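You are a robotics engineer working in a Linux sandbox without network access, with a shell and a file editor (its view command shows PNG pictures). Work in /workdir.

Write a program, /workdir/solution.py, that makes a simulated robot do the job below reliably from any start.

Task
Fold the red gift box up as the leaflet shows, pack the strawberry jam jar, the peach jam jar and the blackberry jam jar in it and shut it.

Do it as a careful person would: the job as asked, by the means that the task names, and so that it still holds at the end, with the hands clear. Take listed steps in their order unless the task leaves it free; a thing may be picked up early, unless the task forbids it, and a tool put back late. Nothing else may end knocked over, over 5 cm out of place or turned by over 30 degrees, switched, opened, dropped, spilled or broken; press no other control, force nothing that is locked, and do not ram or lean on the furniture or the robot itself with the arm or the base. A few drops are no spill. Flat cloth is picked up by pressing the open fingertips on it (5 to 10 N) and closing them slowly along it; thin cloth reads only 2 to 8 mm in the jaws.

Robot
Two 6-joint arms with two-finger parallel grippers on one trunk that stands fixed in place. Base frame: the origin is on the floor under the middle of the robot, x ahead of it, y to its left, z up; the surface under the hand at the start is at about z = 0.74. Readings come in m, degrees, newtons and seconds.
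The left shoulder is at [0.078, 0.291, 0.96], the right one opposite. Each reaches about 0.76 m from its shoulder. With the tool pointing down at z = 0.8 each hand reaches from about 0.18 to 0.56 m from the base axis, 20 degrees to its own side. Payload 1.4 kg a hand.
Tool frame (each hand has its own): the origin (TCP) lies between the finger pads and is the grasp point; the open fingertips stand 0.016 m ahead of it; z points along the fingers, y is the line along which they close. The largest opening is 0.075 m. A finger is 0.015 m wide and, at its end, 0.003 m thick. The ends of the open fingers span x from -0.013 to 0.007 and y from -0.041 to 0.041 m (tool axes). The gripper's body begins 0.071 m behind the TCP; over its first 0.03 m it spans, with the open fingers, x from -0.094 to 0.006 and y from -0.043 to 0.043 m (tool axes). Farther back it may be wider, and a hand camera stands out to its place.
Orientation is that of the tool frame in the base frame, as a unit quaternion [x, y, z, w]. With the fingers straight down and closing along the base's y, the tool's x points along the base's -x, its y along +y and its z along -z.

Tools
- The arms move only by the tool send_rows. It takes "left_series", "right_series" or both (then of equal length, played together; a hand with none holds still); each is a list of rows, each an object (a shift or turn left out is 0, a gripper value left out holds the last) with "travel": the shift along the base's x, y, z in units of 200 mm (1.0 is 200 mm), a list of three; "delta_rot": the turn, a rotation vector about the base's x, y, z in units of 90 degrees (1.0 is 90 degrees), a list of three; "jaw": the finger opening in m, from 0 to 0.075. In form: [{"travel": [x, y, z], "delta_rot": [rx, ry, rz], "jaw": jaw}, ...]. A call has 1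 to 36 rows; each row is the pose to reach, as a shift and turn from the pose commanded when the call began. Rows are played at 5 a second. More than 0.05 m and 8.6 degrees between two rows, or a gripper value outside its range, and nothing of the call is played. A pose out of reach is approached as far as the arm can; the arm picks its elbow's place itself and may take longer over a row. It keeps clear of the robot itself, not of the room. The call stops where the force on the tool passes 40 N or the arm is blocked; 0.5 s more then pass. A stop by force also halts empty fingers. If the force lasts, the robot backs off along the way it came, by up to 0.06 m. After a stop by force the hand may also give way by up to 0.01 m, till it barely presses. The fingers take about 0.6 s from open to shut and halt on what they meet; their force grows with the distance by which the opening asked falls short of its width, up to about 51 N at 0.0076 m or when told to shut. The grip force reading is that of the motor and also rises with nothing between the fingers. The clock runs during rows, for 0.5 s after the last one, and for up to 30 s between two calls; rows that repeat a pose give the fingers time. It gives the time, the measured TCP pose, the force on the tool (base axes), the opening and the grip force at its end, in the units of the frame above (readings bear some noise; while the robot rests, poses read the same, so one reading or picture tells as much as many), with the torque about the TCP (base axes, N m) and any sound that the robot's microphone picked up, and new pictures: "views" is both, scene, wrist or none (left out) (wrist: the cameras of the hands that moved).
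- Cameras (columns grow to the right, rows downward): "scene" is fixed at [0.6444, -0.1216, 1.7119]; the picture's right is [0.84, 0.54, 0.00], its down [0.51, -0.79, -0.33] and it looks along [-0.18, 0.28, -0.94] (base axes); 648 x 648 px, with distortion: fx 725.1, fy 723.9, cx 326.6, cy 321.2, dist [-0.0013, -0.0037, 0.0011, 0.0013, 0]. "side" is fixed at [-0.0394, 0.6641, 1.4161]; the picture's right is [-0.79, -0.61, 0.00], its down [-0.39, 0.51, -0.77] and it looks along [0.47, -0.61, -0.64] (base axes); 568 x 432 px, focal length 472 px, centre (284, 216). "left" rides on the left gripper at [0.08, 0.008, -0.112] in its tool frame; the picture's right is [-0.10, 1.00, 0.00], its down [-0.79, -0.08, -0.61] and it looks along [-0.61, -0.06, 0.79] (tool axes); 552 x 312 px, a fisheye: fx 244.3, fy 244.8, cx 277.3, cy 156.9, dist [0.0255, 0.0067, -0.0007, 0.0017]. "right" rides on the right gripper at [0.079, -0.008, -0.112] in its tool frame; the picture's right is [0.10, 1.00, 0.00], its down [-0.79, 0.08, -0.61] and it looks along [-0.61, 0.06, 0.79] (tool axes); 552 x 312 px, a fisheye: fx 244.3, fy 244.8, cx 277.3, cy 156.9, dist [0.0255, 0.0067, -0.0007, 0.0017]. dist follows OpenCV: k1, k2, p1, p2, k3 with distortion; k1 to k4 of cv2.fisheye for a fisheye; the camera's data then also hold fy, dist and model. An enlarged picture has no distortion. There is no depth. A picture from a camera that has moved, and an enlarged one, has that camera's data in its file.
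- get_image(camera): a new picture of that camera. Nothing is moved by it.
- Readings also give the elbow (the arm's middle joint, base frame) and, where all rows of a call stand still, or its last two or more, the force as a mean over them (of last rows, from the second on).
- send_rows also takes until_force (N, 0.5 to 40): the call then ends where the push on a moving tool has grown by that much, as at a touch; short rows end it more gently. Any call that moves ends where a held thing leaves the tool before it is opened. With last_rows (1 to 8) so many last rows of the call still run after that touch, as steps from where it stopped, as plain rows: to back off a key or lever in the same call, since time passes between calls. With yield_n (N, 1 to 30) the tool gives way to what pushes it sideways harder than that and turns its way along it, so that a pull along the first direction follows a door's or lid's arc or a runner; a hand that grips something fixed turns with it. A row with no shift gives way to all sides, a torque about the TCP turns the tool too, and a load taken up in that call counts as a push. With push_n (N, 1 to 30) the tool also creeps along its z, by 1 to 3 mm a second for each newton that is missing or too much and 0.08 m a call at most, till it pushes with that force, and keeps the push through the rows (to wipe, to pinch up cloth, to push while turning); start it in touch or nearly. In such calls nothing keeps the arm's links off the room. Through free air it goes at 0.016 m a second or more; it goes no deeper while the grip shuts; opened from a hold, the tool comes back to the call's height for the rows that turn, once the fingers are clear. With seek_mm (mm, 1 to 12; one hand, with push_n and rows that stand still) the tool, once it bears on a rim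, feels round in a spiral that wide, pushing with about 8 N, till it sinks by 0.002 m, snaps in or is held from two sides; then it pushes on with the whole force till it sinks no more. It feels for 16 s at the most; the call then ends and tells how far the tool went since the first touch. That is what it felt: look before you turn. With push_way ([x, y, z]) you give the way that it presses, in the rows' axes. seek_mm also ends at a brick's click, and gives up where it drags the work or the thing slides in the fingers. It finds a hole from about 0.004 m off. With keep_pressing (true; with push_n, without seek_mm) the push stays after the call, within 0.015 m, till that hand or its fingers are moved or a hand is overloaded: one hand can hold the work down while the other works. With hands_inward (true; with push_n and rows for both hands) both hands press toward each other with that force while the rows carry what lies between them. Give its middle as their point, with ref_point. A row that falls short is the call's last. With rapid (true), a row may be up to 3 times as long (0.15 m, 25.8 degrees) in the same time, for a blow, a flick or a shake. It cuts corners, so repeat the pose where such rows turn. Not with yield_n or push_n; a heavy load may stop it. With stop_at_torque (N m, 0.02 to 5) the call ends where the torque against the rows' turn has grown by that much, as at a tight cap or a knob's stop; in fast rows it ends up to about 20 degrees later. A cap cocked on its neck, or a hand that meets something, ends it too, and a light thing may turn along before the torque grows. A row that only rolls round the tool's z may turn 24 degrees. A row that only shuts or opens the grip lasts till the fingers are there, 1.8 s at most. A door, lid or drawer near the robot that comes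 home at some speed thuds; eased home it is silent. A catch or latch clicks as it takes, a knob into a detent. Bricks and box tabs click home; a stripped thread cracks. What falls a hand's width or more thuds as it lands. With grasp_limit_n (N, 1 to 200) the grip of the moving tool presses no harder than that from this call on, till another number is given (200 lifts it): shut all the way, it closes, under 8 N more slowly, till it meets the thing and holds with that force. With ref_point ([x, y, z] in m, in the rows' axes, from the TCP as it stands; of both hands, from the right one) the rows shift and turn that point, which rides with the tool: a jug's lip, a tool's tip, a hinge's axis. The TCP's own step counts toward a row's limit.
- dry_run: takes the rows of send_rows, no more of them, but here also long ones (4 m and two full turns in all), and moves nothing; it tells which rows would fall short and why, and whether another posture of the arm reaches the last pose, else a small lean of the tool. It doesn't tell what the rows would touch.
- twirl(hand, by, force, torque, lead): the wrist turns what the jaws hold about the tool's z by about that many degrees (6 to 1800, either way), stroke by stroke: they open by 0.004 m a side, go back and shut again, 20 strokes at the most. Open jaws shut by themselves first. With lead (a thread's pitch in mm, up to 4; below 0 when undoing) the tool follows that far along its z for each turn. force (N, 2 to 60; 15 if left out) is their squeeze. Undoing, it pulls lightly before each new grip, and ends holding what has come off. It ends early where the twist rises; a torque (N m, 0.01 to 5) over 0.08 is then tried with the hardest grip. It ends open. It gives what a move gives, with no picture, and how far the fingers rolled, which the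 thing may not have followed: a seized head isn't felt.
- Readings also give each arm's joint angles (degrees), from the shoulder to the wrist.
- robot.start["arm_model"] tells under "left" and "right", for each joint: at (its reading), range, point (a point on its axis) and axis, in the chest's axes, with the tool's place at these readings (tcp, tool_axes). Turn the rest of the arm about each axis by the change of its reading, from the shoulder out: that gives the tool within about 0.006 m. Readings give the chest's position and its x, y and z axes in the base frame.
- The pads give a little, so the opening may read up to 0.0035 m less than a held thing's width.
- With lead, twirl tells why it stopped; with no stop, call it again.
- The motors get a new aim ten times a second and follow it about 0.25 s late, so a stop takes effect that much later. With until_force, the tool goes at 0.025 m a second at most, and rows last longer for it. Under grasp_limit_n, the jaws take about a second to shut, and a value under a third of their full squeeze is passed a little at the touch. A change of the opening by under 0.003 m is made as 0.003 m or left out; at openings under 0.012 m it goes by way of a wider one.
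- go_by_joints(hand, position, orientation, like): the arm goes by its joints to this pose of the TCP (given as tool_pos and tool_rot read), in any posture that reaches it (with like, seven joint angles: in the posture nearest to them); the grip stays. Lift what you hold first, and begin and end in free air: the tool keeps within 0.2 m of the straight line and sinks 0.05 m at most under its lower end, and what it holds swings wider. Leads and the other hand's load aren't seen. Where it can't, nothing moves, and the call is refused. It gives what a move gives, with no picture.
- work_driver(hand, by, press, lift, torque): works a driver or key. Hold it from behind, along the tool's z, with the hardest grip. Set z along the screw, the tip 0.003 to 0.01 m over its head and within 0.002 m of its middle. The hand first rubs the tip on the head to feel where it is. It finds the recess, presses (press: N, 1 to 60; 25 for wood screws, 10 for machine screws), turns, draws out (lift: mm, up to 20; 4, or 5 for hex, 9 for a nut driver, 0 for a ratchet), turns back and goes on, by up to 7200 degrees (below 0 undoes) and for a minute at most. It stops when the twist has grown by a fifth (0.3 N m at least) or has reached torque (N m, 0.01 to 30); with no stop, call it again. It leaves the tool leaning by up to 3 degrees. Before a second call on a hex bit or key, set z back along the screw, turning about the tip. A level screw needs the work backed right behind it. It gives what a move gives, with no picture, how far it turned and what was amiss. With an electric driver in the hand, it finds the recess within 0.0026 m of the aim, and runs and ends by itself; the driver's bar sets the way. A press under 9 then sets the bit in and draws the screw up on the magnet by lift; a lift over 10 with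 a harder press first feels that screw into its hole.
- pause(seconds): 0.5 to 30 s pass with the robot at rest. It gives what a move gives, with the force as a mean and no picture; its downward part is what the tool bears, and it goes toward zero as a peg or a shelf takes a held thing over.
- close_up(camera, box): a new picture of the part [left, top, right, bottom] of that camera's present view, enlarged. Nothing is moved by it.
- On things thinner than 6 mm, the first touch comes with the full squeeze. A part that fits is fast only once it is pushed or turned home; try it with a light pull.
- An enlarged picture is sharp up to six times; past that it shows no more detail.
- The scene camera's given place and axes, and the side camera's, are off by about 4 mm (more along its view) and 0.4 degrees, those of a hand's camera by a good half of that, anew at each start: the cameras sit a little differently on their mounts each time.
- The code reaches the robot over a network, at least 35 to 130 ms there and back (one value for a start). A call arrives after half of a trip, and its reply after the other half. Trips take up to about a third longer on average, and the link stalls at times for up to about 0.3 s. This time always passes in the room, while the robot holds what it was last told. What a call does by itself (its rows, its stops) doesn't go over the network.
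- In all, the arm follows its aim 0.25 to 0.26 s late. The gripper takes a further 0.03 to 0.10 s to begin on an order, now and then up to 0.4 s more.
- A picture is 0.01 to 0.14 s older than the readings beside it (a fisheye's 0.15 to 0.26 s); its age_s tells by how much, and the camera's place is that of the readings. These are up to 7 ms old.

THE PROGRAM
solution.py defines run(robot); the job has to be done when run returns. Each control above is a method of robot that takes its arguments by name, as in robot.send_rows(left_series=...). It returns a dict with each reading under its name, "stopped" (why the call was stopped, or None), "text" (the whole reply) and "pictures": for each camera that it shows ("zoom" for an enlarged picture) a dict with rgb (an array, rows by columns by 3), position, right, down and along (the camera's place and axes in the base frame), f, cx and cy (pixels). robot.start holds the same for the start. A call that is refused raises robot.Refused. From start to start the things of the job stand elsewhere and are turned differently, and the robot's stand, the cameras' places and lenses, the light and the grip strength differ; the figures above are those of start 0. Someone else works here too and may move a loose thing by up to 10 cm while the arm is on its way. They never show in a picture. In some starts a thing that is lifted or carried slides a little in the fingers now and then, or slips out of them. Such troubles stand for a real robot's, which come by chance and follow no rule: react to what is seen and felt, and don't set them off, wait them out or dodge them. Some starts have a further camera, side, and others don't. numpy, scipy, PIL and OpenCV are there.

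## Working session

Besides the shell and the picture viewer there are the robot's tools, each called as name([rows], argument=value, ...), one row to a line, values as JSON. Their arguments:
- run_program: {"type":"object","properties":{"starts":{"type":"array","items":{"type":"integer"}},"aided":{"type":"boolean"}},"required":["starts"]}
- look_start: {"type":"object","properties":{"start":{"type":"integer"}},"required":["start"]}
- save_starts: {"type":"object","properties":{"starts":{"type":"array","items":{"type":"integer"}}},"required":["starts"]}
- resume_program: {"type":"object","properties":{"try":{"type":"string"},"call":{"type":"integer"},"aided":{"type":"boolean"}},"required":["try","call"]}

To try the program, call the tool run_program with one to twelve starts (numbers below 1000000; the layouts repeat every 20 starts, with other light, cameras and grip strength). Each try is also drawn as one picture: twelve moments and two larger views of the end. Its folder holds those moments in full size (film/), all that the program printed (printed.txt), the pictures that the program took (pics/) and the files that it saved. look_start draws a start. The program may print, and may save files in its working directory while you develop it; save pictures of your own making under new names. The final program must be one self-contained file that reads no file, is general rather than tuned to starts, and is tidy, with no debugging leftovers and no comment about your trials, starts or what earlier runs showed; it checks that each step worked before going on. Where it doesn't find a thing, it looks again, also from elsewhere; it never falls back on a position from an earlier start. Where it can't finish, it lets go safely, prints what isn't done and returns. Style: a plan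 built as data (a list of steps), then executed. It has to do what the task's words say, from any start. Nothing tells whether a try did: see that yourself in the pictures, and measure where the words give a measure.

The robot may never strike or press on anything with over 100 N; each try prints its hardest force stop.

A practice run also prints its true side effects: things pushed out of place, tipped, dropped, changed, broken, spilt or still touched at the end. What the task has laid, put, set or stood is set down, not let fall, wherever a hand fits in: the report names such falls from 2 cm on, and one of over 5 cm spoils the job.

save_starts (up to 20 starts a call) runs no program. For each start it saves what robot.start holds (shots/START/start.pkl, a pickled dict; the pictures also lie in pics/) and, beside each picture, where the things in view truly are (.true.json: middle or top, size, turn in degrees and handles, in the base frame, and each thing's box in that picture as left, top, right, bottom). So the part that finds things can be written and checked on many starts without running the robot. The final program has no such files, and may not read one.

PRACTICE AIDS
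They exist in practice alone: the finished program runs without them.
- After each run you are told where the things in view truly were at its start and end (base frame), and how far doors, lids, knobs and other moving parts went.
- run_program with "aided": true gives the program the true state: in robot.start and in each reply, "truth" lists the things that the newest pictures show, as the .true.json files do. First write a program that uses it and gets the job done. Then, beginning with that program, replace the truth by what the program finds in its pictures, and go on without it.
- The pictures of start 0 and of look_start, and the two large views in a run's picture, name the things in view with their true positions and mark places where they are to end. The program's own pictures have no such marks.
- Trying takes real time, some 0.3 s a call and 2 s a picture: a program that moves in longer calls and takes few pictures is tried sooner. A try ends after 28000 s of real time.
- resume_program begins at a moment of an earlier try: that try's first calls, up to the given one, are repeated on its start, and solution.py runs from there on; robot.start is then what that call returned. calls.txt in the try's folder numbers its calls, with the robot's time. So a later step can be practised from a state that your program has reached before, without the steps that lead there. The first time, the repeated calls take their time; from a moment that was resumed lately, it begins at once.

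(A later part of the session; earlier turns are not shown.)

```bash
cd /workdir; cat src/a_geometry.py src/b_arm.py src/c_box.py
```

```text
"""Fold the red gift box, pack the three jam jars in it and shut it.

Lengths are in mm, angles in degrees, forces in N.  Poses are 4 x 4 matrices.
The box frame has x along the box (to its right), y toward the lid and z up
from the table.  An end of the box is -1 (left) or +1 (right).
"""
from collections import Counter, namedtuple
from contextlib import suppress
from functools import lru_cache
from itertools import product

import cv2
import numpy as np
from numpy.linalg import inv, norm
from scipy.sparse.csgraph import dijkstra
from scipy.spatial import cKDTree
from scipy.spatial.distance import cdist
from scipy.spatial.transform import Rotation

TABLE = 740.0
X, Y, Z = np.eye(3)
HANDS = ('left', 'right')
OTHER = {'left': 'right', 'right': 'left'}


class Trouble(Exception):
    """A step did not go as planned; it may be tried again."""


# ---------------------------------------------------------------- geometry

def unit(v):
    v = np.asarray(v, float)
    return v / (norm(v, axis=-1, keepdims=True) + 1e-12)


def sin(angle):
    return np.sin(np.radians(angle))


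def cos(angle):
    return np.cos(np.radians(angle))


def heading(angle):
    return np.array([cos(angle), sin(angle), 0.0])


def rot(axis, angle):
    x, y, z = axis
    K = np.array([[0, -z, y], [z, 0, -x], [-y, x, 0.0]])
    return np.eye(3) + sin(angle) * K + (1 - cos(angle)) * K @ K


def turn_of(R):
    return np.degrees(Rotation.from_matrix(R).as_rotvec())


def pose(R=np.eye(3), p=(0, 0, 0)):
    T = np.eye(4)
    T[:3, :3], T[:3, 3] = R, p
    return T


def shift(*p):
    return pose(p=np.hstack(p))


def twist(x):
    return pose(rot(unit(x[3:]), norm(x[3:])), x[:3])


def apply(T, points):
    return np.asarray(points, float) @ T[:3, :3].T + T[:3, 3]


def on_table(x, y, yaw):
    return pose(rot(Z, yaw), (x, y, TABLE))


def place_of(T):
    return np.array([T[0, 3], T[1, 3], np.degrees(np.arctan2(T[1, 0], T[0, 0]))])


def apart(A, B):
    """Distance and angle between two poses."""
    return norm(B[:3, 3] - A[:3, 3]), norm(turn_of(B[:3, :3] @ A[:3, :3].T))


def blend(A, B, t):
    w = turn_of(B[:3, :3] @ A[:3, :3].T)
    return pose(rot(unit(w), t * norm(w)) @ A[:3, :3], A[:3, 3] + t * (B[:3, 3] - A[:3, 3]))


def polyline(corners, step):
    return np.vstack([np.linspace(a, b, int(norm(np.subtract(b, a)) / step) + 1, endpoint=False)
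                      for a, b in zip(corners, corners[1:])] + [corners[-1]])


def solve_robustly(residuals, start, scale, spread, mean=0.0, rounds=3):
    """Least squares that discounts outliers, with a Gaussian prior on the unknowns."""
    x, spread = np.array(start, float), np.asarray(spread, float)
    for _ in range(rounds):
        r = residuals(x)
        J = np.array([(residuals(x + d) - r) / 1e-3 for d in np.eye(len(x)) * 1e-3]).T
        w = 1 / (scale ** 2 + r ** 2)
        H = J.T @ (J * w[:, None]) + np.diag(spread ** -2.0)
        x = x - np.linalg.solve(H, J.T @ (w * r) + (x - mean) / spread ** 2)
    return x, residuals(x), np.sqrt(np.diag(inv(H)))


# ---------------------------------------------------------------- the arms

JOINTS = [0, 1, 3, 4, 5, 6]
STIFFNESS = np.array([80, 80, 80, 10, 10, 10.0])      # of the joints, N m per radian
LINK_WEIGHTS = np.array([1.47, 0.98, 0.47, 0.4, 0.7]) * 9.81
# How far a joint trails its command: by friction, by more of it for each N m, by weight that is not made up for.
FRICTION = np.array([0.31, 0.1, 0.1, 0.6, 0.54, 0.6])
GEAR_FRICTION = np.array([0, 0.118, 0.16, 0.78, 0.9, 0.7])
DROOP = np.array([0, 0.008, 0.043, 0, 0, 0])
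# What lies between a motor's reading and its link: sag per N m, free play, backlash.
SAG = np.array([0, 0.045, 0.01, 0.35, 0.2, 0.3])
PLAY = np.array([0, 0, 0, 0.15, 0.15, 0.15])
BACKLASH = np.array([0.14, 0.06, 0.02, 0.075, 0.09, 0.12])
# The unknowns of an arm: the pose of its foot, its joints' offsets, the pose of its camera.
ERROR_MEAN = np.r_[0, 0, -1.3, 0, -0.8, 0, 0, 0.55, np.zeros(10)]
ERROR_SPREAD = np.r_[14, 6, 2, 0.25, 0.3, 0.35, 0.35, 0.15, 0.35, 2.2, 1.7, 1.6, 2.3, 1.3, 2, 0.2, 0.2, 0.2]
FREE = np.zeros(6)
TIP = np.array([0, 0, 16.0])
OPEN = 75
LINK_RADIUS = 42
LEAST_SHUT = 9.5    # the fingers may miss an order to shut that comes in small steps
MOST_GIVE = 78      # commanded much farther beyond what it presses on, an arm counts as blocked


def read_pose(reply, side):
    return pose(Rotation.from_quat(reply[side + '_tool_rot']).as_matrix(),
                np.multiply(reply[side + '_tool_pos'], 1000))


def camera_pose(picture):
    axes = np.c_[picture['right'], picture['down'], picture['along']]
    return pose(Rotation.from_matrix(axes).as_matrix(), np.multiply(picture['position'], 1000))


@lru_cache(maxsize=None)
def hand_points(gap):
    """Points on the surface of a hand, in its tool frame."""
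    parts = []
    for s in (-1, 1):
        for z, y, back in (((16, -15, -32, -50, -68), (0, 0, 2, 4, 4), (-6, -38, -55, -94, -94)),
                           ((16, -10, -32, -50, -68), (2.5, 7, 18, 27, 27), (-6, -32, -55, -94, -94))):
            for t in (0, 0.33, 0.67, 1):
                parts.append(np.c_[6 + t * (np.array(back) - 6), s * (gap / 2 + np.array(y)), z])
    rack = max(44, 65 - gap / 2)
    for z, front, back, y in ((-64, 6, -94, 44), (-86, 6, -94, 44), (-68, -5, -85, rack), (-86, -5, -85, rack)):
        parts.append([(front, y, z), (front, -y, z), (back, -y, z), (back, y, z), (front, y, z)])
    parts += [[(-44 + 29 * cos(a), 29 * sin(a), z) for z in (-86, -200)] for a in range(0, 360, 60)]
    parts.append([(-15, 0, -123), (75, 0, -123)])
    parts += [[(85 + x, y, -121 + z) for y in (-19, 19)] for x, z in ((15, 0), (-15, 0), (0, 15), (0, -15))]
    return np.vstack([polyline(part, 13) for part in parts])


class Chain:
    """The kinematics of one arm, as its motors read."""

    def __init__(self, start, side):
        model = start['arm_model'][side]
        chest = pose(np.array(start['chest axes']).T, np.multiply(start['chest position'], 1000))
        self.q0 = np.array(model['at'])[JOINTS]
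        self.limits = np.array(model['range'])[JOINTS]
        self.points = apply(chest, np.array(model['point'])[JOINTS] * 1000)
        self.axes = unit(np.array(model['axis'])[JOINTS] @ chest[:3, :3].T)
        axes = Rotation.from_matrix(chest[:3, :3] @ np.array(model['tool_axes']).T).as_matrix()
        self.T0 = pose(axes, apply(chest, np.multiply(model['tcp'], 1000)))

    def links(self, q):
        """The tool's pose and each joint's place and axis."""
        R, p, points, axes = np.eye(3), np.zeros(3), [], []
        for point, axis, angle in zip(self.points, self.axes, q - self.q0):
            points.append(R @ point + p)
            axes.append(R @ axis)
            Q = rot(axis, angle)
            p, R = p + R @ (point - Q @ point), R @ Q
        return pose(R, p) @ self.T0, np.array(points), np.array(axes)

    def tool(self, q):
        return self.links(q)[0]

    def jacobian(self, q):
        """The tool's pose and its motion (m, radians) for a radian of each joint."""
        T, points, axes = self.links(q)
        return T, np.vstack([np.cross(axes, T[:3, 3] - points).T / 1000, axes.T])

    def load(self, q, push=FREE):
        """Joint torques (N m) from the arm's weight, less those of a push by the tool."""
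        T, P, axes = self.links(q)
        centres = np.array([(P[1] + P[2]) / 2, (P[2] + P[3]) / 2, (P[3] + P[4]) / 2, P[5],
                            apply(T, [-35, 0, -110])])
        torque = np.zeros(6)
        for j in range(1, 6):
            lever = LINK_WEIGHTS[j - 1:] @ (centres[j - 1:] - P[j]) / 1000
            torque[j] = axes[j, 1] * lever[0] - axes[j, 0] * lever[1]
        return torque - self.jacobian(q)[1].T @ push if push.any() else torque

    def reach(self, G, q, rounds=30):
        """Joint angles near q that give the pose G, and by how much they miss it."""
        weight = np.array([1, 1, 1, 0.2, 0.2, 0.2])
        for _ in range(rounds):
            T, J = self.jacobian(q)
            miss = weight * np.r_[(G[:3, 3] - T[:3, 3]) / 1000, np.radians(turn_of(G[:3, :3] @ T[:3, :3].T))]
            if norm(miss) < 2e-5:
                break
            J = J * weight[:, None]
            step = np.degrees(np.linalg.solve(J.T @ J + 1e-5 * np.eye(6), J.T @ miss))
            q = np.clip(q + step * min(1, 25 / (max(abs(step)) + 1e-9)), *self.limits.T)
        return q, norm(miss) * 1000

    def posture(self, G):
        """The elbow-up joint angles for a pose, in closed form; None out of reach."""
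        P, A = self.points, self.axes
        out0 = np.cross(A[1], Z)
        out0 *= np.sign(out0 @ (P[3] - P[0]))
        across0, z0, z = np.cross(Z, out0), self.T0[:3, 2], G[:3, 2]
        wrist0 = P[5] + A[5] * ((P[4] - P[5]) @ A[5])
        wrist = apply(G @ inv(self.T0), wrist0)
        out = unit((wrist - P[0]) * [1, 1, 0])

        def plane(v, way):
            return complex(v @ way, -v[2])
        upper, fore, last = (plane(v, out0) for v in (P[2] - P[1], P[3] - P[2], wrist0 - P[3]))
        hand = plane(z, out) / (abs(plane(z, out)) + 1e-12) * abs(last)
        span = plane(wrist - P[0], out) - plane(P[1] - P[0], out0) - hand
        k = (abs(upper) ** 2 + abs(span) ** 2 - abs(fore) ** 2) / (2 * abs(upper) * abs(span))
        if abs(k) >= 1:
            return None
        elbow = span / abs(span) * abs(upper) * np.exp(-1j * np.arccos(k))
        t = np.angle([elbow / upper, (span - elbow) / fore, hand / last])
        change = np.degrees([np.arctan2(out @ across0, out @ out0), t[0], t[1] - t[0], t[2] - t[1],
                             np.arcsin(z0 @ across0) - np.arcsin(np.clip(z @ np.cross(Z, out), -1, 1)), 0])
        sign = np.sign((A * [Z, across0, across0, across0, np.cross(across0, wrist0 - P[3]), z0]).sum(1))
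        change *= sign
        rest = self.tool(self.q0 + change)[:3, :3].T @ G[:3, :3]
        change[5] = sign[5] * np.degrees(np.arctan2(rest[1, 0], rest[0, 0]))
        middle = self.limits.mean(1)
        return (self.q0 + change - middle + 180) % 360 - 180 + middle

    def margin(self, q):
        """How far a posture is from the nearest joint limit, or from an elbow that is nearly straight."""
        return -99 if q is None else min((q - self.limits[:, 0]).min(), (self.limits[:, 1] - q).min(), q[2] - 32)


Row = namedtuple('Row', 'command q way push jaw')


class Arm:
    """One arm: where its tool truly is, and what to command to get it somewhere."""

    def __init__(self, start, side):
        self.side, self.chain = side, Chain(start, side)
        self.errors = ERROR_MEAN
        self.mount = inv(read_pose(start, side)) @ camera_pose(start['pictures'][side])
        self.read(start)
        self.row = Row(read_pose(start, side), self.q, np.zeros(6), FREE, OPEN)
        self.bias, self.cargo = np.zeros(6), np.zeros((0, 3))

    def read(self, reply):
        coarse = np.array(reply[self.side + '_joint angles'], float)[JOINTS]
        self.q = self.chain.reach(read_pose(reply, self.side), coarse, 4)[0]
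        self.gap = reply[self.side + '_finger_gap'] * 1000
        self.squeeze = reply[self.side + '_grasp_force']

    def true_pose(self, q, way=0.0, push=FREE, errors=None):
        """The tool's true pose at readings q; way tells how each joint last turned."""
        e = self.errors if errors is None else errors
        load = self.chain.load(q, push)
        bent = q + e[6:12] + SAG * (load - [0, 8, 5, 0, 0, 0]) + PLAY * np.tanh(load / 0.1) - BACKLASH * way
        foot = shift(self.chain.points[0])
        return foot @ twist(e[:6]) @ inv(foot) @ self.chain.tool(bent)

    def camera(self, q, way, push=FREE, errors=None):
        e = self.errors if errors is None else errors
        return self.true_pose(q, way, push, e) @ twist(e[12:]) @ self.mount

    @property
    def now(self):
        return self.true_pose(self.q, self.row.way, self.row.push)

    @property
    def aim(self):
        return self.true_pose(self.row.q, self.row.way, self.row.push)

    def posture(self, G):
        """About the readings at which the tool truly has the pose G; None out of reach."""
        q = self.chain.posture(G @ shift(0, 0, -10))
        return q if q is None else self.chain.posture(G @ inv(self.true_pose(q)) @ self.chain.tool(q))

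    def solve(self, G, q, way=0.0, push=FREE):
        """The readings near q at which the tool truly has the pose G."""
        for _ in range(3):
            q, miss = self.chain.reach(G @ inv(self.true_pose(q, way, push)) @ self.chain.tool(q), q)
        if miss > 3:
            raise Trouble(f'out of the {self.side} arm\'s reach')
        return q

    def make_row(self, q, way, push, jaw):
        """Command beyond q by what joint friction and the wanted push take up."""
        load = self.chain.load(q, push)
        lag = way * (FRICTION + GEAR_FRICTION * abs(load)) - DROOP * load
        T, J = self.chain.jacobian(q)
        give = np.degrees(J.T @ push / STIFFNESS)
        give *= min(1, MOST_GIVE / (apart(T, self.chain.tool(q + give))[0] + 1e-9))
        return Row(self.chain.tool(q + lag + give + self.bias), q, way, push, jaw)

    def body(self, q, gap):
        """Points on the hand and what it carries, and points along the middle of the links."""
        joints = self.chain.links(q)[1]
        links = np.vstack([np.linspace(a, b, 8) for a, b in zip(joints[1:5], joints[2:6])])
        return apply(self.true_pose(q), np.vstack([hand_points(round(gap)), self.cargo])), links


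# ---------------------------------------------------------------- the box

Panel = namedtuple('Panel', 'parent crease axis outline')
END = {-1: 'L', 1: 'R'}
HAND_AT = {-1: 'left', 1: 'right'}
CARD = 3.0


def cut_blank():
    """The panels of the flat blank, each after the one that it hangs on."""
    def across(half):
        return half + [(-x, y) for x, y in half[::-1] if x]

    def along(half):
        return half + [(x, -y) for x, y in half[::-1]]
    panels = {
        'base': (None, (0, 0), X, across([(90.7, -46.6), (90.7, 46.6)])),
        'front': ('base', (0, -46.6), -X,
                  across([(0, -93.4), (5.4, -95), (9.3, -99), (11, -104.2), (87.5, -104.2), (87.5, -46.6)])),
        'back': ('base', (0, 46.6), X, across([(87.5, 46.6), (87.5, 104.4)])),
        'lid': ('back', (0, 104.4), X, across([(80, 104.4), (80, 194.6)])),
        'tuck': ('lid', (0, 194.6), X,
                 across([(74.6, 194.6), (74.6, 223), (73, 231.8), (68.3, 238.8), (61.3, 243.6), (52.4, 245.2)]))}
    ear = [(87.4, 49.8), (125.4, 49.8), (129.4, 53.9), (129.4, 86.5), (104.6, 101.1), (87.4, 102.2)]
    wing = [(79.4, 107.2), (87, 108.6), (95.5, 112.2), (103.5, 117.8), (112, 125.5), (120, 134.5),
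            (127.9, 145.2), (127.9, 170.2), (79.4, 187.3)]
    for e, end in END.items():
        for name, parent, crease, outline in (
                ('front ear', 'front', 87.4, [(x, -y) for x, y in ear]),
                ('back ear', 'back', 87.4, ear),
                ('wing', 'lid', 79.4, wing),
                ('outer', 'base', 90.7, along([(90.7, 46.8), (96, 47.8), (149.2, 47.8)])),
                ('top', 'outer' + end, 149.2, along([(149.2, 43.7), (155.7, 43.7)])),
                ('inner', 'top' + end, 155.7, along([(155.7, 43.7), (211, 40.7), (211, 10), (214, 8.2)]))):
            panels[name + end] = (parent, (e * crease, 0), -e * Y, [(e * x, y) for x, y in outline])
    for name, (parent, crease, axis, outline) in panels.items():
        anticlockwise = int(np.sign(cv2.contourArea(np.array(outline, 'f4'), True)))
        panels[name] = Panel(parent, np.r_[crease, CARD / 2], axis,
                             np.array([(*p, CARD / 2) for p in outline[::anticlockwise]]))
    return panels


def fill(outline, step=5):
    """Points all over a panel."""
    low, high = outline.min(0), outline.max(0)
    contour = outline[:, :2].astype('f4')
    grid = [(x, y, CARD / 2) for x in np.arange(low[0], high[0], step) for y in np.arange(low[1], high[1], step)
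            if cv2.pointPolygonTest(contour, (float(x), float(y)), False) > 0]
    return np.vstack([polyline([*outline, outline[0]], step), *grid])


def stretches():
    """The panels' rims in short pieces: their ends, their panel's number, whether they are cut and not creased."""
    for number, (name, panel) in enumerate(PANELS.items()):
        creases = [p for other, p in PANELS.items() if p.parent and name in (other, p.parent)]
        rim = polyline([*panel.outline, panel.outline[0]], 7)
        for ends in np.stack([rim[:-1], rim[1:]], 1):
            yield ends, number, all(norm(np.cross(ends - p.crease, p.axis)) > 0.2 for p in creases)


PANELS = cut_blank()
FACES = {name: fill(panel.outline) for name, panel in PANELS.items()}
RIM, OWNER, CUT = map(np.array, zip(*stretches()))
FLAT = {}       # the angles of the folds, by panel; one that is left out is flat


def frames(angles, B=np.eye(4)):
    """For each panel, the move that takes it from the flat blank to where it is."""
    out = {}
    for name, panel in PANELS.items():
        R = rot(panel.axis, angles.get(name, 0))
        out[name] = out.get(panel.parent, B) @ pose(R, panel.crease - R @ panel.crease)
    return out


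def surface(angles, B=np.eye(4)):
    return np.vstack([apply(T, FACES[name]) for name, T in frames(angles, B).items()])


def lineage(name):
    return [name] + lineage(PANELS[name].parent) if name else []


def slope_of(name, angles):
    return sum(angles.get(panel, 0) for panel in lineage(name))


def face(name, angles):
    """A panel's crease, its direction away from the crease and its inner normal, in the box frame."""
    panel, T = PANELS[name], frames(angles)[name]
    return apply(T, panel.crease), T[:3, :3] @ np.cross(Z, panel.axis), T[:3, 2]
```

```bash
cd /workdir; cat src/d_vision.py src/e_rig.py
```

```text
# ---------------------------------------------------------------- pictures

def hues(rgb):
    """How much redder than green, and how much greener than blue."""
    r, g, b = np.moveaxis(rgb, -1, 0)
    return (r - g) / (r + g + 10), (g - b) / (g + b + 10)


def is_red(rgb):
    warm, yellow = hues(rgb)
    return (warm > 0.27) & (yellow < 0.2) & (rgb[..., 0] > 22)


def is_buff(rgb):
    """The colour of the table, and of the card's cut edges."""
    warm, yellow = hues(rgb)
    return (warm < 0.22) & (yellow > 0.06) & (rgb[..., 1] > 30)


def sample(image, pixels):
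    pixels = np.asarray(pixels, 'f4')
    return cv2.remap(image.astype('f4'), pixels[..., 0], pixels[..., 1], cv2.INTER_LINEAR)


class View:
    """A picture and its camera's pose."""

    def __init__(self, picture, T=None):
        self.picture, self.is_on_hand = picture, picture.get('model') == 'fisheye'
        self.T = camera_pose(picture) if T is None else T
        self.rgb = cv2.GaussianBlur(picture['rgb'].astype('f4'), (0, 0), 0.8)
        self.evidence = is_red(self.rgb).astype('f4') - is_buff(self.rgb)
        self.size = np.array(self.evidence.shape[::-1])

    def project(self, points, T=None):
        p, T = self.picture, self.T if T is None else T
        d = (np.reshape(points, (-1, 3)) - T[:3, 3]) @ T[:3, :3]
        k = p.get('dist')
        if self.is_on_hand:
            r = np.hypot(d[:, 0], d[:, 1]) + 1e-9
            t = np.arctan2(r, d[:, 2])
            xy = d[:, :2] * (t * np.polyval([*k[3::-1], 1], np.minimum(t * t, 2.5)) / r)[:, None]
        else:
            xy = d[:, :2] / np.maximum(d[:, 2:], 1)
            if k is not None:
                x, y = xy.T
                r2 = np.minimum(x * x + y * y, 2)
                g = 1 + r2 * (k[0] + r2 * k[1])
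                xy = np.c_[x * g + 2 * k[2] * x * y + k[3] * (r2 + 2 * x * x),
                           y * g + k[2] * (r2 + 2 * y * y) + 2 * k[3] * x * y]
        return (xy * [p['f'], p.get('fy', p['f'])] + [p['cx'], p['cy']]).reshape(*np.shape(points)[:-1], 2)

    def from_above(self, image, xs, ys, z):
        """The image as a map of the level plane at z; index it by [x, y]."""
        gx, gy = np.meshgrid(xs, ys, indexing='ij')
        return sample(image, self.project(np.stack([gx, gy, np.full(gx.shape, z)], -1)))

    def rims(self, placed):
        """The rims on the card's near and far faces, which way round they run, and where its thickness shows."""
        T = np.array(list(placed.values()))[OWNER]
        ends, normal = RIM @ T[:, :3, :3].swapaxes(1, 2) + T[:, None, :3, 3], T[:, :3, 2]
        sight = self.T[:3, 3] - ends[:, 0]
        side = np.sign((sight * normal).sum(1))
        up = (normal * side[:, None] * CARD / 2)[:, None]
        return ends + up, ends - up, side, (sight * np.cross(ends[:, 1] - ends[:, 0], normal)).sum(1) > 0

    def draw(self, placed):
        """What the camera would see: 1 + a panel's number where that is red, the negative on its cut edges."""
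        near, far, _, shows = self.rims(placed)
        quads = np.clip(self.project(np.hstack([near, far[:, ::-1]])) * 8, -2e4, 2e4).round().astype('i4')
        distance = np.bincount(OWNER, norm(near[:, 0] - self.T[:3, 3], axis=1)) / np.bincount(OWNER)
        distance[0] = np.inf
        labels = np.zeros(self.evidence.shape, 'i2')
        for k in np.argsort(-distance).tolist():
            own = OWNER == k
            cv2.fillPoly(labels, quads[own & shows & ~CUT], k + 1, shift=3)
            cv2.fillPoly(labels, quads[own & shows & CUT], -k - 1, shift=3)
            cv2.fillPoly(labels, quads[None, own, 0], k + 1, shift=3)
        return labels

    def likeness(self, placed):
        return self.evidence[self.draw(placed) > 0].sum()

    def borders(self, placed):
        """Where red should end in the picture: the panels, the pieces of rim, and the normals out of the red."""
        labels, (near, far, side, shows) = self.draw(placed), self.rims(placed)
        which = np.r_[np.flatnonzero(CUT | ~shows), np.flatnonzero(shows)]
        ends = np.vstack([near[CUT | ~shows], far[shows]])
        way = side[which] * np.r_[np.ones((CUT | ~shows).sum()), np.where(CUT[shows], -1, 1)]
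        pixels = self.project(ends)
        along = pixels[:, 1] - pixels[:, 0]
        normals = unit(along)[:, ::-1] * [-1, 1] * way[:, None]
        across = (pixels.mean(1)[:, None] + normals[:, None] * np.array([-3, -1.2, 1.5, 2.5])[:, None]).round()
        seen = labels[tuple(np.clip(across, 0, self.size - 1).astype(int).T[::-1])].T
        good = ((seen[:, :2] > 0).all(1) & (seen[:, 2:] <= 0).all(1) & (abs(seen[:, 1:3]).T == OWNER[which] + 1).any(0)
                & (abs(across - self.size / 2) < self.size / 2 - 2).all((1, 2)) & (norm(along, axis=1) > 2))
        return OWNER[which[good]], ends[good], normals[good]

    def find_borders(self, ends, normals, reach, T=None):
        """Look along the normals for where red card ends; tells also where it is found, and where it should be."""
        steps, rows = np.arange(-reach - 3, reach + 3.01, 0.5), np.arange(len(ends))
        pixels = self.project(ends, T)
        colours = np.mean([sample(self.rgb, (pixels[:, 0] * t + pixels[:, 1] * (1 - t))[:, None]
                                  + normals[:, None] * steps[:, None]) for t in (0.1, 0.3, 0.5, 0.7, 0.9)], axis=0)
        redness, red, buff = colours[..., 0] - colours[..., 1], is_red(colours), is_buff(colours)
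        drop = (redness[:, 5:-7] - redness[:, 7:-5]) / (abs(redness[:, :-12]) + 8)
        score = np.where(red[:, 1:-11] & (buff[:, 10:-2] | buff[:, 12:]), drop * (1 - 0.3 * abs(steps[6:-6]) / reach), 0)
        best = np.clip(score.argmax(1), 1, score.shape[1] - 2)
        before, peak, after = (drop[rows, best + k] for k in (-1, 0, 1))
        nudge = 0.25 * (before - after) / np.minimum(before - 2 * peak + after, -1e-6)
        found = (score[rows, best] > 0.08) & (abs(nudge) < 0.8)
        in_sight = (red | buff)[:, len(steps) // 2 + np.array([-5, 5])].all(1)
        return self.project(ends.mean(1), T) + normals * (steps[6 + best] + nudge)[:, None], found, in_sight


def colour_gains(picture):
    """What to multiply a camera's colours by, so that the table shows in its plain colour."""
    view, xs, ys = View(picture), np.arange(250, 600, 5.0), np.arange(-250, 480, 5.0)
    colours = view.from_above(view.rgb, xs, ys, TABLE).reshape(-1, 3)
    colours = colours[is_buff(colours)]
    table = np.median(colours[colours[:, 1] > np.percentile(colours[:, 1], 30)], axis=0)
    return np.array([1.14, 1, 0.74]) * table[1] / table


def locate_camera(view, B, reaches, spread):
    """The camera's true pose, from the outline of the flat blank at B; also how many edge points agree."""
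    x, (_, ends, normals) = np.zeros(6), view.borders(frames(FLAT, B))
    for reach in reaches:
        if len(ends) < 30:
            return view.T, 0
        seen, found, _ = view.find_borders(ends, normals, reach, view.T @ twist(x))
        if found.sum() < 30:
            return view.T, 0

        def misses(x):
            return ((view.project(ends.mean(1), view.T @ twist(x)) - seen) * normals).sum(1)[found]
        x, miss, _ = solve_robustly(misses, x, reach / 5, spread)
    return view.T @ twist(x), int((abs(miss) < 0.6).sum())


def search_box(view, angles, around=None):
    """The rough place (x, y, yaw) of the box with these folds, anywhere on the table or around a place."""
    cell, size = 5, 321
    centre = np.array([400.0, 150.0]) if around is None else around[:2]
    xs, ys = (c + cell * (np.arange(size) - size // 2) for c in centre)
    evidence = view.from_above(view.evidence, xs, ys, TABLE)
    reach = 70 if around is None else 28
    best = (-np.inf, None)
    for yaw in np.arange(-180, 180, 4.0) if around is None else around[2] + np.arange(-48, 49, 4.0):
        shape = view.from_above(view.draw(frames(angles, on_table(*centre, yaw))) > 0, xs[90:-90], ys[90:-90], TABLE)
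        score = cv2.matchTemplate(evidence, shape, cv2.TM_CCORR)[90 - reach:91 + reach, 90 - reach:91 + reach]
        cells = np.unravel_index(score.argmax(), score.shape)
        if score.max() > best[0]:
            best = (score.max(), np.r_[centre + cell * (np.array(cells) - reach), yaw])
    return best[1]


class Fit:
    """The box's place and folds, fitted to pictures.

    doubts gives each fold's spread; former gives what a fold was before it was worked on, as it may still be so.
    """

    def __init__(self, views, place, angles, doubts, former):
        self.views, self.names = views, list(angles)
        self.mean = self.x = np.r_[place, list(angles.values())]
        self.spread = np.r_[12, 12, 6, [doubts[name] for name in angles]]
        one = np.eye(len(self.x))
        for k in (0, 1, 2, 0, 1):
            self.scan(one[k] * self.spread, [0.15, 0.3, 0.5, 0.75, 1, 1.4])
        self.refine(6, 4)
        undone = np.r_[0, 0, 0, [former.get(name, angle) - angle for name, angle in angles.items()]]
        for root in ('front', 'back', 'outerL', 'outerR'):
            self.scan(undone * [False, False, False, *(root in lineage(name) for name in angles)],
                      np.linspace(0.2, 1, 5), both_ways=False)
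        for k in np.flatnonzero(self.spread[3:] > 5) + 3:
            self.scan(one[k] * (self.mean + undone - self.x) * (undone != 0), np.linspace(0.1, 1, 10), both_ways=False)
            self.scan(one[k] * self.spread, [0.3, 0.6, 0.9, 1.3, 1.8])
        self.refine(6, 4, 3)

    def shape(self, x):
        return dict(zip(self.names, x[3:])), on_table(*x[:3])

    def scan(self, way, amounts, both_ways=True):
        """Try changes of the unknowns along a way, and keep the one at which the red areas match best."""
        def worth(x):
            return (sum(view.likeness(frames(*self.shape(x))) for view in self.views)
                    - 90 * np.log1p(((x - self.mean) / self.spread) ** 2).sum())
        if way.any():
            self.x = max(self.x + np.outer([0, *amounts, *(-a for a in amounts if both_ways)], way), key=worth)

    def refine(self, *reaches):
        """Least squares on the borders of the red; notes the share of them that are found, and what stays in doubt.

        The last three unknowns are a small shift of a hand's camera.
        """
        hangs_on = np.array([[name in lineage(panel) for name in self.names] for panel in PANELS])
        count, spread = len(self.x), np.r_[self.spread, 1, 1, 1]
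        for reach in reaches:
            start, (angles, B) = np.r_[self.x, 0, 0, 0], self.shape(self.x)
            placed, rows, in_sight = frames(angles, B), [np.zeros((0, count + 5))], 0
            for view in self.views:
                panels, ends, normals = view.borders(placed)
                if not len(ends):
                    continue
                slack = reach * (1.7 if view.is_on_hand else 1)
                seen, found, visible = view.find_borders(ends, normals, np.round(slack))
                points = ends.mean(1)
                motions = [X + 0 * points, Y + 0 * points, np.cross(Z, points - B[:3, 3]) * np.radians(1)]
                for k, name in enumerate(self.names):
                    T, panel = placed[name], PANELS[name]
                    swing = np.cross(T[:3, :3] @ panel.axis, points - apply(T, panel.crease))
                    motions.append(swing * np.radians(1) * hangs_on[panels, k, None])
                motions += [axis * view.is_on_hand + 0 * points for axis in (X, Y, Z)]
                u = view.project(points)
                slopes = ((view.project(points + np.array(motions) / 10) - u) * normals).sum(2).T * 10
                rows.append(np.c_[((u - seen) * normals).sum(1), np.full(len(u), slack / 4), slopes][found])
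                in_sight += (visible | found).sum()
            miss, scale, slopes = np.split(np.vstack(rows), [1, 2], axis=1)
            mean = np.r_[np.where(abs(self.x - self.mean) < 2 * self.spread, self.mean, self.x), 0, 0, 0]
            x, miss, doubts = solve_robustly(lambda x: miss[:, 0] + slopes @ (x - start), start, scale[:, 0], spread, mean)
            self.x = x[:count]
        self.angles, self.B = self.shape(self.x)
        self.share, self.doubts = len(miss) / max(in_sight, 25), dict(zip(self.names, doubts[3:]))


JAR_WIDTH, JAR_HEIGHT = 42.0, 35.0
LID_HUES = {'strawberry': (-12, 39), 'peach': (41, 88), 'blackberry': (-120, -15)}


def find_lid(view, name, around, reach):
    """The middle of a jar's dotted lid, at the height of the point around and within reach of it; or None."""
    xs, ys = (c + np.arange(-reach - 26, reach + 27.0) for c in around[:2])
    rgb = view.from_above(view.picture['rgb'], xs, ys, around[2])
    light = cv2.GaussianBlur(np.log(rgb[..., 1:].sum(2) + 20), (0, 0), 1.1)
    xx, yy, xy = (cv2.Sobel(light, -1, *order) / 4 for order in ((2, 0), (0, 2), (1, 1)))
    dots = -(xx + yy) / 2 - 1.5 * np.hypot((xx - yy) / 2, xy) > 0.010
    dotted = cv2.dilate(dots.astype('f4'), cv2.getStructuringElement(cv2.MORPH_ELLIPSE, (5, 5)))
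    warm, yellow = hues(cv2.GaussianBlur(rgb, (0, 0), 3))
    hued = (np.digitize(np.degrees(np.arctan2(yellow, warm)), LID_HUES[name]) == 1) & (np.hypot(warm, yellow) > 0.05)
    radius = np.hypot(*np.mgrid[-26:27, -26:27])
    disc, ring = radius < 20, abs(radius - 24) < 2.5
    kernel = disc / disc.sum() - 0.3 * ring / ring.sum()
    score = cv2.matchTemplate(dotted * hued, kernel.astype('f4'), cv2.TM_CCORR)
    if score.max() < 0.5:
        return None
    middle = around + np.r_[np.unravel_index(score.argmax(), score.shape), reach] - reach
    away = unit((middle - view.T[:3, 3]) * [1, 1, 0])
    ways = np.array([rot(Z, angle) @ away for angle in range(-110, 111, 5)])
    trials = middle + np.array(list(product(np.arange(-3, 3.1, 0.5), np.arange(-3, 3.1, 0.5), [0])))
    inside, outside = (sample(view.rgb, view.project(trials[:, None] + r * ways)) for r in (19.8, 22.2))
    return trials[norm((inside - outside).mean(1), axis=1).argmax()]


# ---------------------------------------------------------------- moving

Aim = namedtuple('Aim', 'T push jaw', defaults=(FREE, None))


def lean(toward, tilt, camera):
    """Tool axes: the fingers point down, tilted toward a level direction; the camera's side is given."""
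    x = unit([camera[0], camera[1], 0])
    return rot(np.cross(unit([toward[0], toward[1], 0]), Z), tilt) @ np.c_[x, np.cross(-Z, x), -Z]


def at(place, R, point=TIP, force=None, jaw=None):
    """The aim that puts a point of the tool at a place, pushing there with a force."""
    push = FREE if force is None else np.r_[force, np.cross(R @ point, force) / 1000]
    return Aim(pose(R, place - R @ point), push, jaw)


def fingertip(R, toward, gap, corner=0):
    """The end of the pad of the finger that lies toward a direction."""
    return TIP + [corner, np.sign(R[:, 1] @ toward) * gap / 2, 0]


def placed(B, aim):
    return Aim(B @ aim.T, (aim.push.reshape(2, 3) @ B[:3, :3].T).ravel(), aim.jaw)


def backed(aim, distance):
    """The same aim, drawn back along the fingers and without its push."""
    return Aim(aim.T @ shift(0, 0, -distance), FREE, aim.jaw)


def raised(aim, height):
    return Aim(shift(0, 0, height) @ aim.T, FREE, aim.jaw)


class Rig:
    """Both arms, and the calls that move them."""

    def __init__(self, robot):
        self.robot = robot
        self.arms = {side: Arm(robot.start, side) for side in HANDS}
        self.clicks = 0
        self.adrift = set()     # the hands whose commanded pose is known only roughly

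    def move(self, hand, aims, speed=20, spin=5, rest=2, **options):
        """Take the tool through the aims on straight lines, by at most speed mm and spin degrees a row."""
        arm, rows = self.arms[hand], []
        last, row = Aim(arm.aim, arm.row.push, arm.row.jaw), arm.row
        for aim in aims:
            aim = aim._replace(jaw=last.jaw if aim.jaw is None else aim.jaw)
            distance, angle = apart(last.T, aim.T)
            count = int(np.ceil(max(distance / speed, angle / spin, norm((aim.push - last.push)[:3]) / 2.5,
                                    abs(aim.jaw - last.jaw) / max(speed, 5), 0.1)))
            steps = np.arange(1, count + 1.0)
            if rest and aim.T is aims[-1].T and distance > 8 * count:
                steps = np.insert(steps, -1, count - 0.25)
            for t in steps / count:
                push = last.push + t * (aim.push - last.push)
                q = arm.solve(blend(last.T, aim.T, t), row.q, row.way, push)
                way = np.clip(row.way + (q - row.q) / 0.12, -1, 1)
                jaw = last.jaw + t * (aim.jaw - last.jaw)
                row = arm.make_row(q, way, push, jaw if aim.jaw or jaw > LEAST_SHUT else 0)
                rows.append(row)
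            last = aim
        return self.play({hand: rows + [row] * rest}, **options)

    def swing(self, routes, jaw=None, rest=2, **options):
        """Take free arms through postures, joint by joint; the fingers go to jaw at the end."""
        plans = {}
        for hand, route in routes.items():
            arm = self.arms[hand]
            if hand in self.adrift:
                self.anchor(hand)
            arm.bias, row, plans[hand] = np.zeros(6), arm.row, []
            for goal in route:
                for q in np.linspace(row.q, goal, int(abs(goal - row.q).max() / 6.5) + 2)[1:]:
                    way = np.clip(row.way + (q - row.q) / 0.12, -1, 1)
                    row = arm.make_row(q, way, FREE, row.jaw)
                    plans[hand].append(row)
                plans[hand].append(row)
            plans[hand].append(row if jaw is None else row._replace(jaw=jaw))
        count = max(map(len, plans.values())) + rest - 2
        return self.play({hand: rows + rows[-1:] * (count - len(rows)) for hand, rows in plans.items()}, **options)

    def grip(self, hand, jaw, force=200, rows=4):
        """Move the fingers alone; gives the opening at which they end."""
        arm = self.arms[hand]
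        self.play({hand: [arm.row._replace(jaw=jaw)] * rows}, grasp_limit_n=force)
        return arm.gap

    def settle(self, hand, tolerance=2.5, limit=1):
        """Nudge an arm until its fingertips are where they are aimed, by at most limit degrees a joint."""
        arm = self.arms[hand]
        for _ in range(3):
            if norm(apply(arm.now, TIP) - apply(arm.aim, TIP)) < tolerance:
                break
            row, miss = arm.row, arm.row.q - arm.q
            off = abs(miss) > 0.2
            arm.bias = np.clip(arm.bias + (miss - 0.15 * np.sign(miss)) * (off & (miss * row.way > 0)), -limit, limit)
            self.play({hand: [arm.make_row(row.q, np.where(off, np.sign(miss), row.way), row.push, row.jaw)] * 2})

    def anchor(self, hand):
        """Rows count from the pose last commanded, which a stop leaves unknown: command a known one."""
        arm = self.arms[hand]
        T, like = arm.row.command, np.zeros(7)
        like[JOINTS] = arm.q
        try:
            arm.read(self.robot.go_by_joints(hand=hand, position=list(T[:3, 3] / 1000), like=list(like),
                                             orientation=list(Rotation.from_matrix(T[:3, :3]).as_quat())))
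            self.adrift.discard(hand)
        except self.robot.Refused:
            pass

    def play(self, plans, slips=3, **options):
        """Send the hands' rows, in as many calls as it takes; go on after a stop for card shifting in the fingers."""
        queue, commands = [], {hand: self.arms[hand].row.command for hand in plans}
        for rows in zip(*plans.values()):
            rows = dict(zip(plans, rows))
            count = int(max(max(np.divide(apart(commands[h], rows[h].command), (46, 8.2))) for h in rows)) + 1
            queue += [{h: row._replace(command=blend(commands[h], row.command, k / count)) for h, row in rows.items()}
                      for k in range(1, count + 1)]
            commands = {h: row.command for h, row in rows.items()}
        while queue:
            batch = queue[:36]
            series = {hand + '_series': [self.order(hand, rows[hand]) for rows in batch] for hand in plans}
            reply = self.robot.send_rows(**series, **options)
            for arm in self.arms.values():
                arm.read(reply)
            for hand, row in batch[-1].items():
                self.arms[hand].row = row
            self.clicks += 'click' in str(reply.get('heard'))
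            stop = reply['stopped'] or next((key for key in reply if 'out of reach' in key), None)
            if not stop:
                queue = queue[36:]
                continue
            for hand in HANDS if reply['stopped'] else plans:
                arm = self.arms[hand]
                before, arm.row = arm.row, Row(read_pose(reply, hand), arm.q, np.zeros(6), FREE, arm.row.jaw)
                self.adrift.add(hand)
                if hand not in plans and before.push.any() and slips:
                    self.play({hand: [before] * 2}, 0)
            if 'left the tool' not in stop or not slips:
                raise Trouble(stop)
            done = int(''.join(filter(str.isdigit, stop.split('row')[-1][:4])) or 1)
            rest = queue[min(done, len(batch)) - 1:]
            return self.play({hand: [rows[hand] for rows in rest] for hand in plans}, slips - 1, **options)

    def order(self, hand, row):
        start = self.arms[hand].row.command
        return {'travel': list((row.command[:3, 3] - start[:3, 3]) / 200),
                'delta_rot': list(turn_of(row.command[:3, :3] @ start[:3, :3].T) / 90),
                'jaw': float(row.jaw) / 1000}
```

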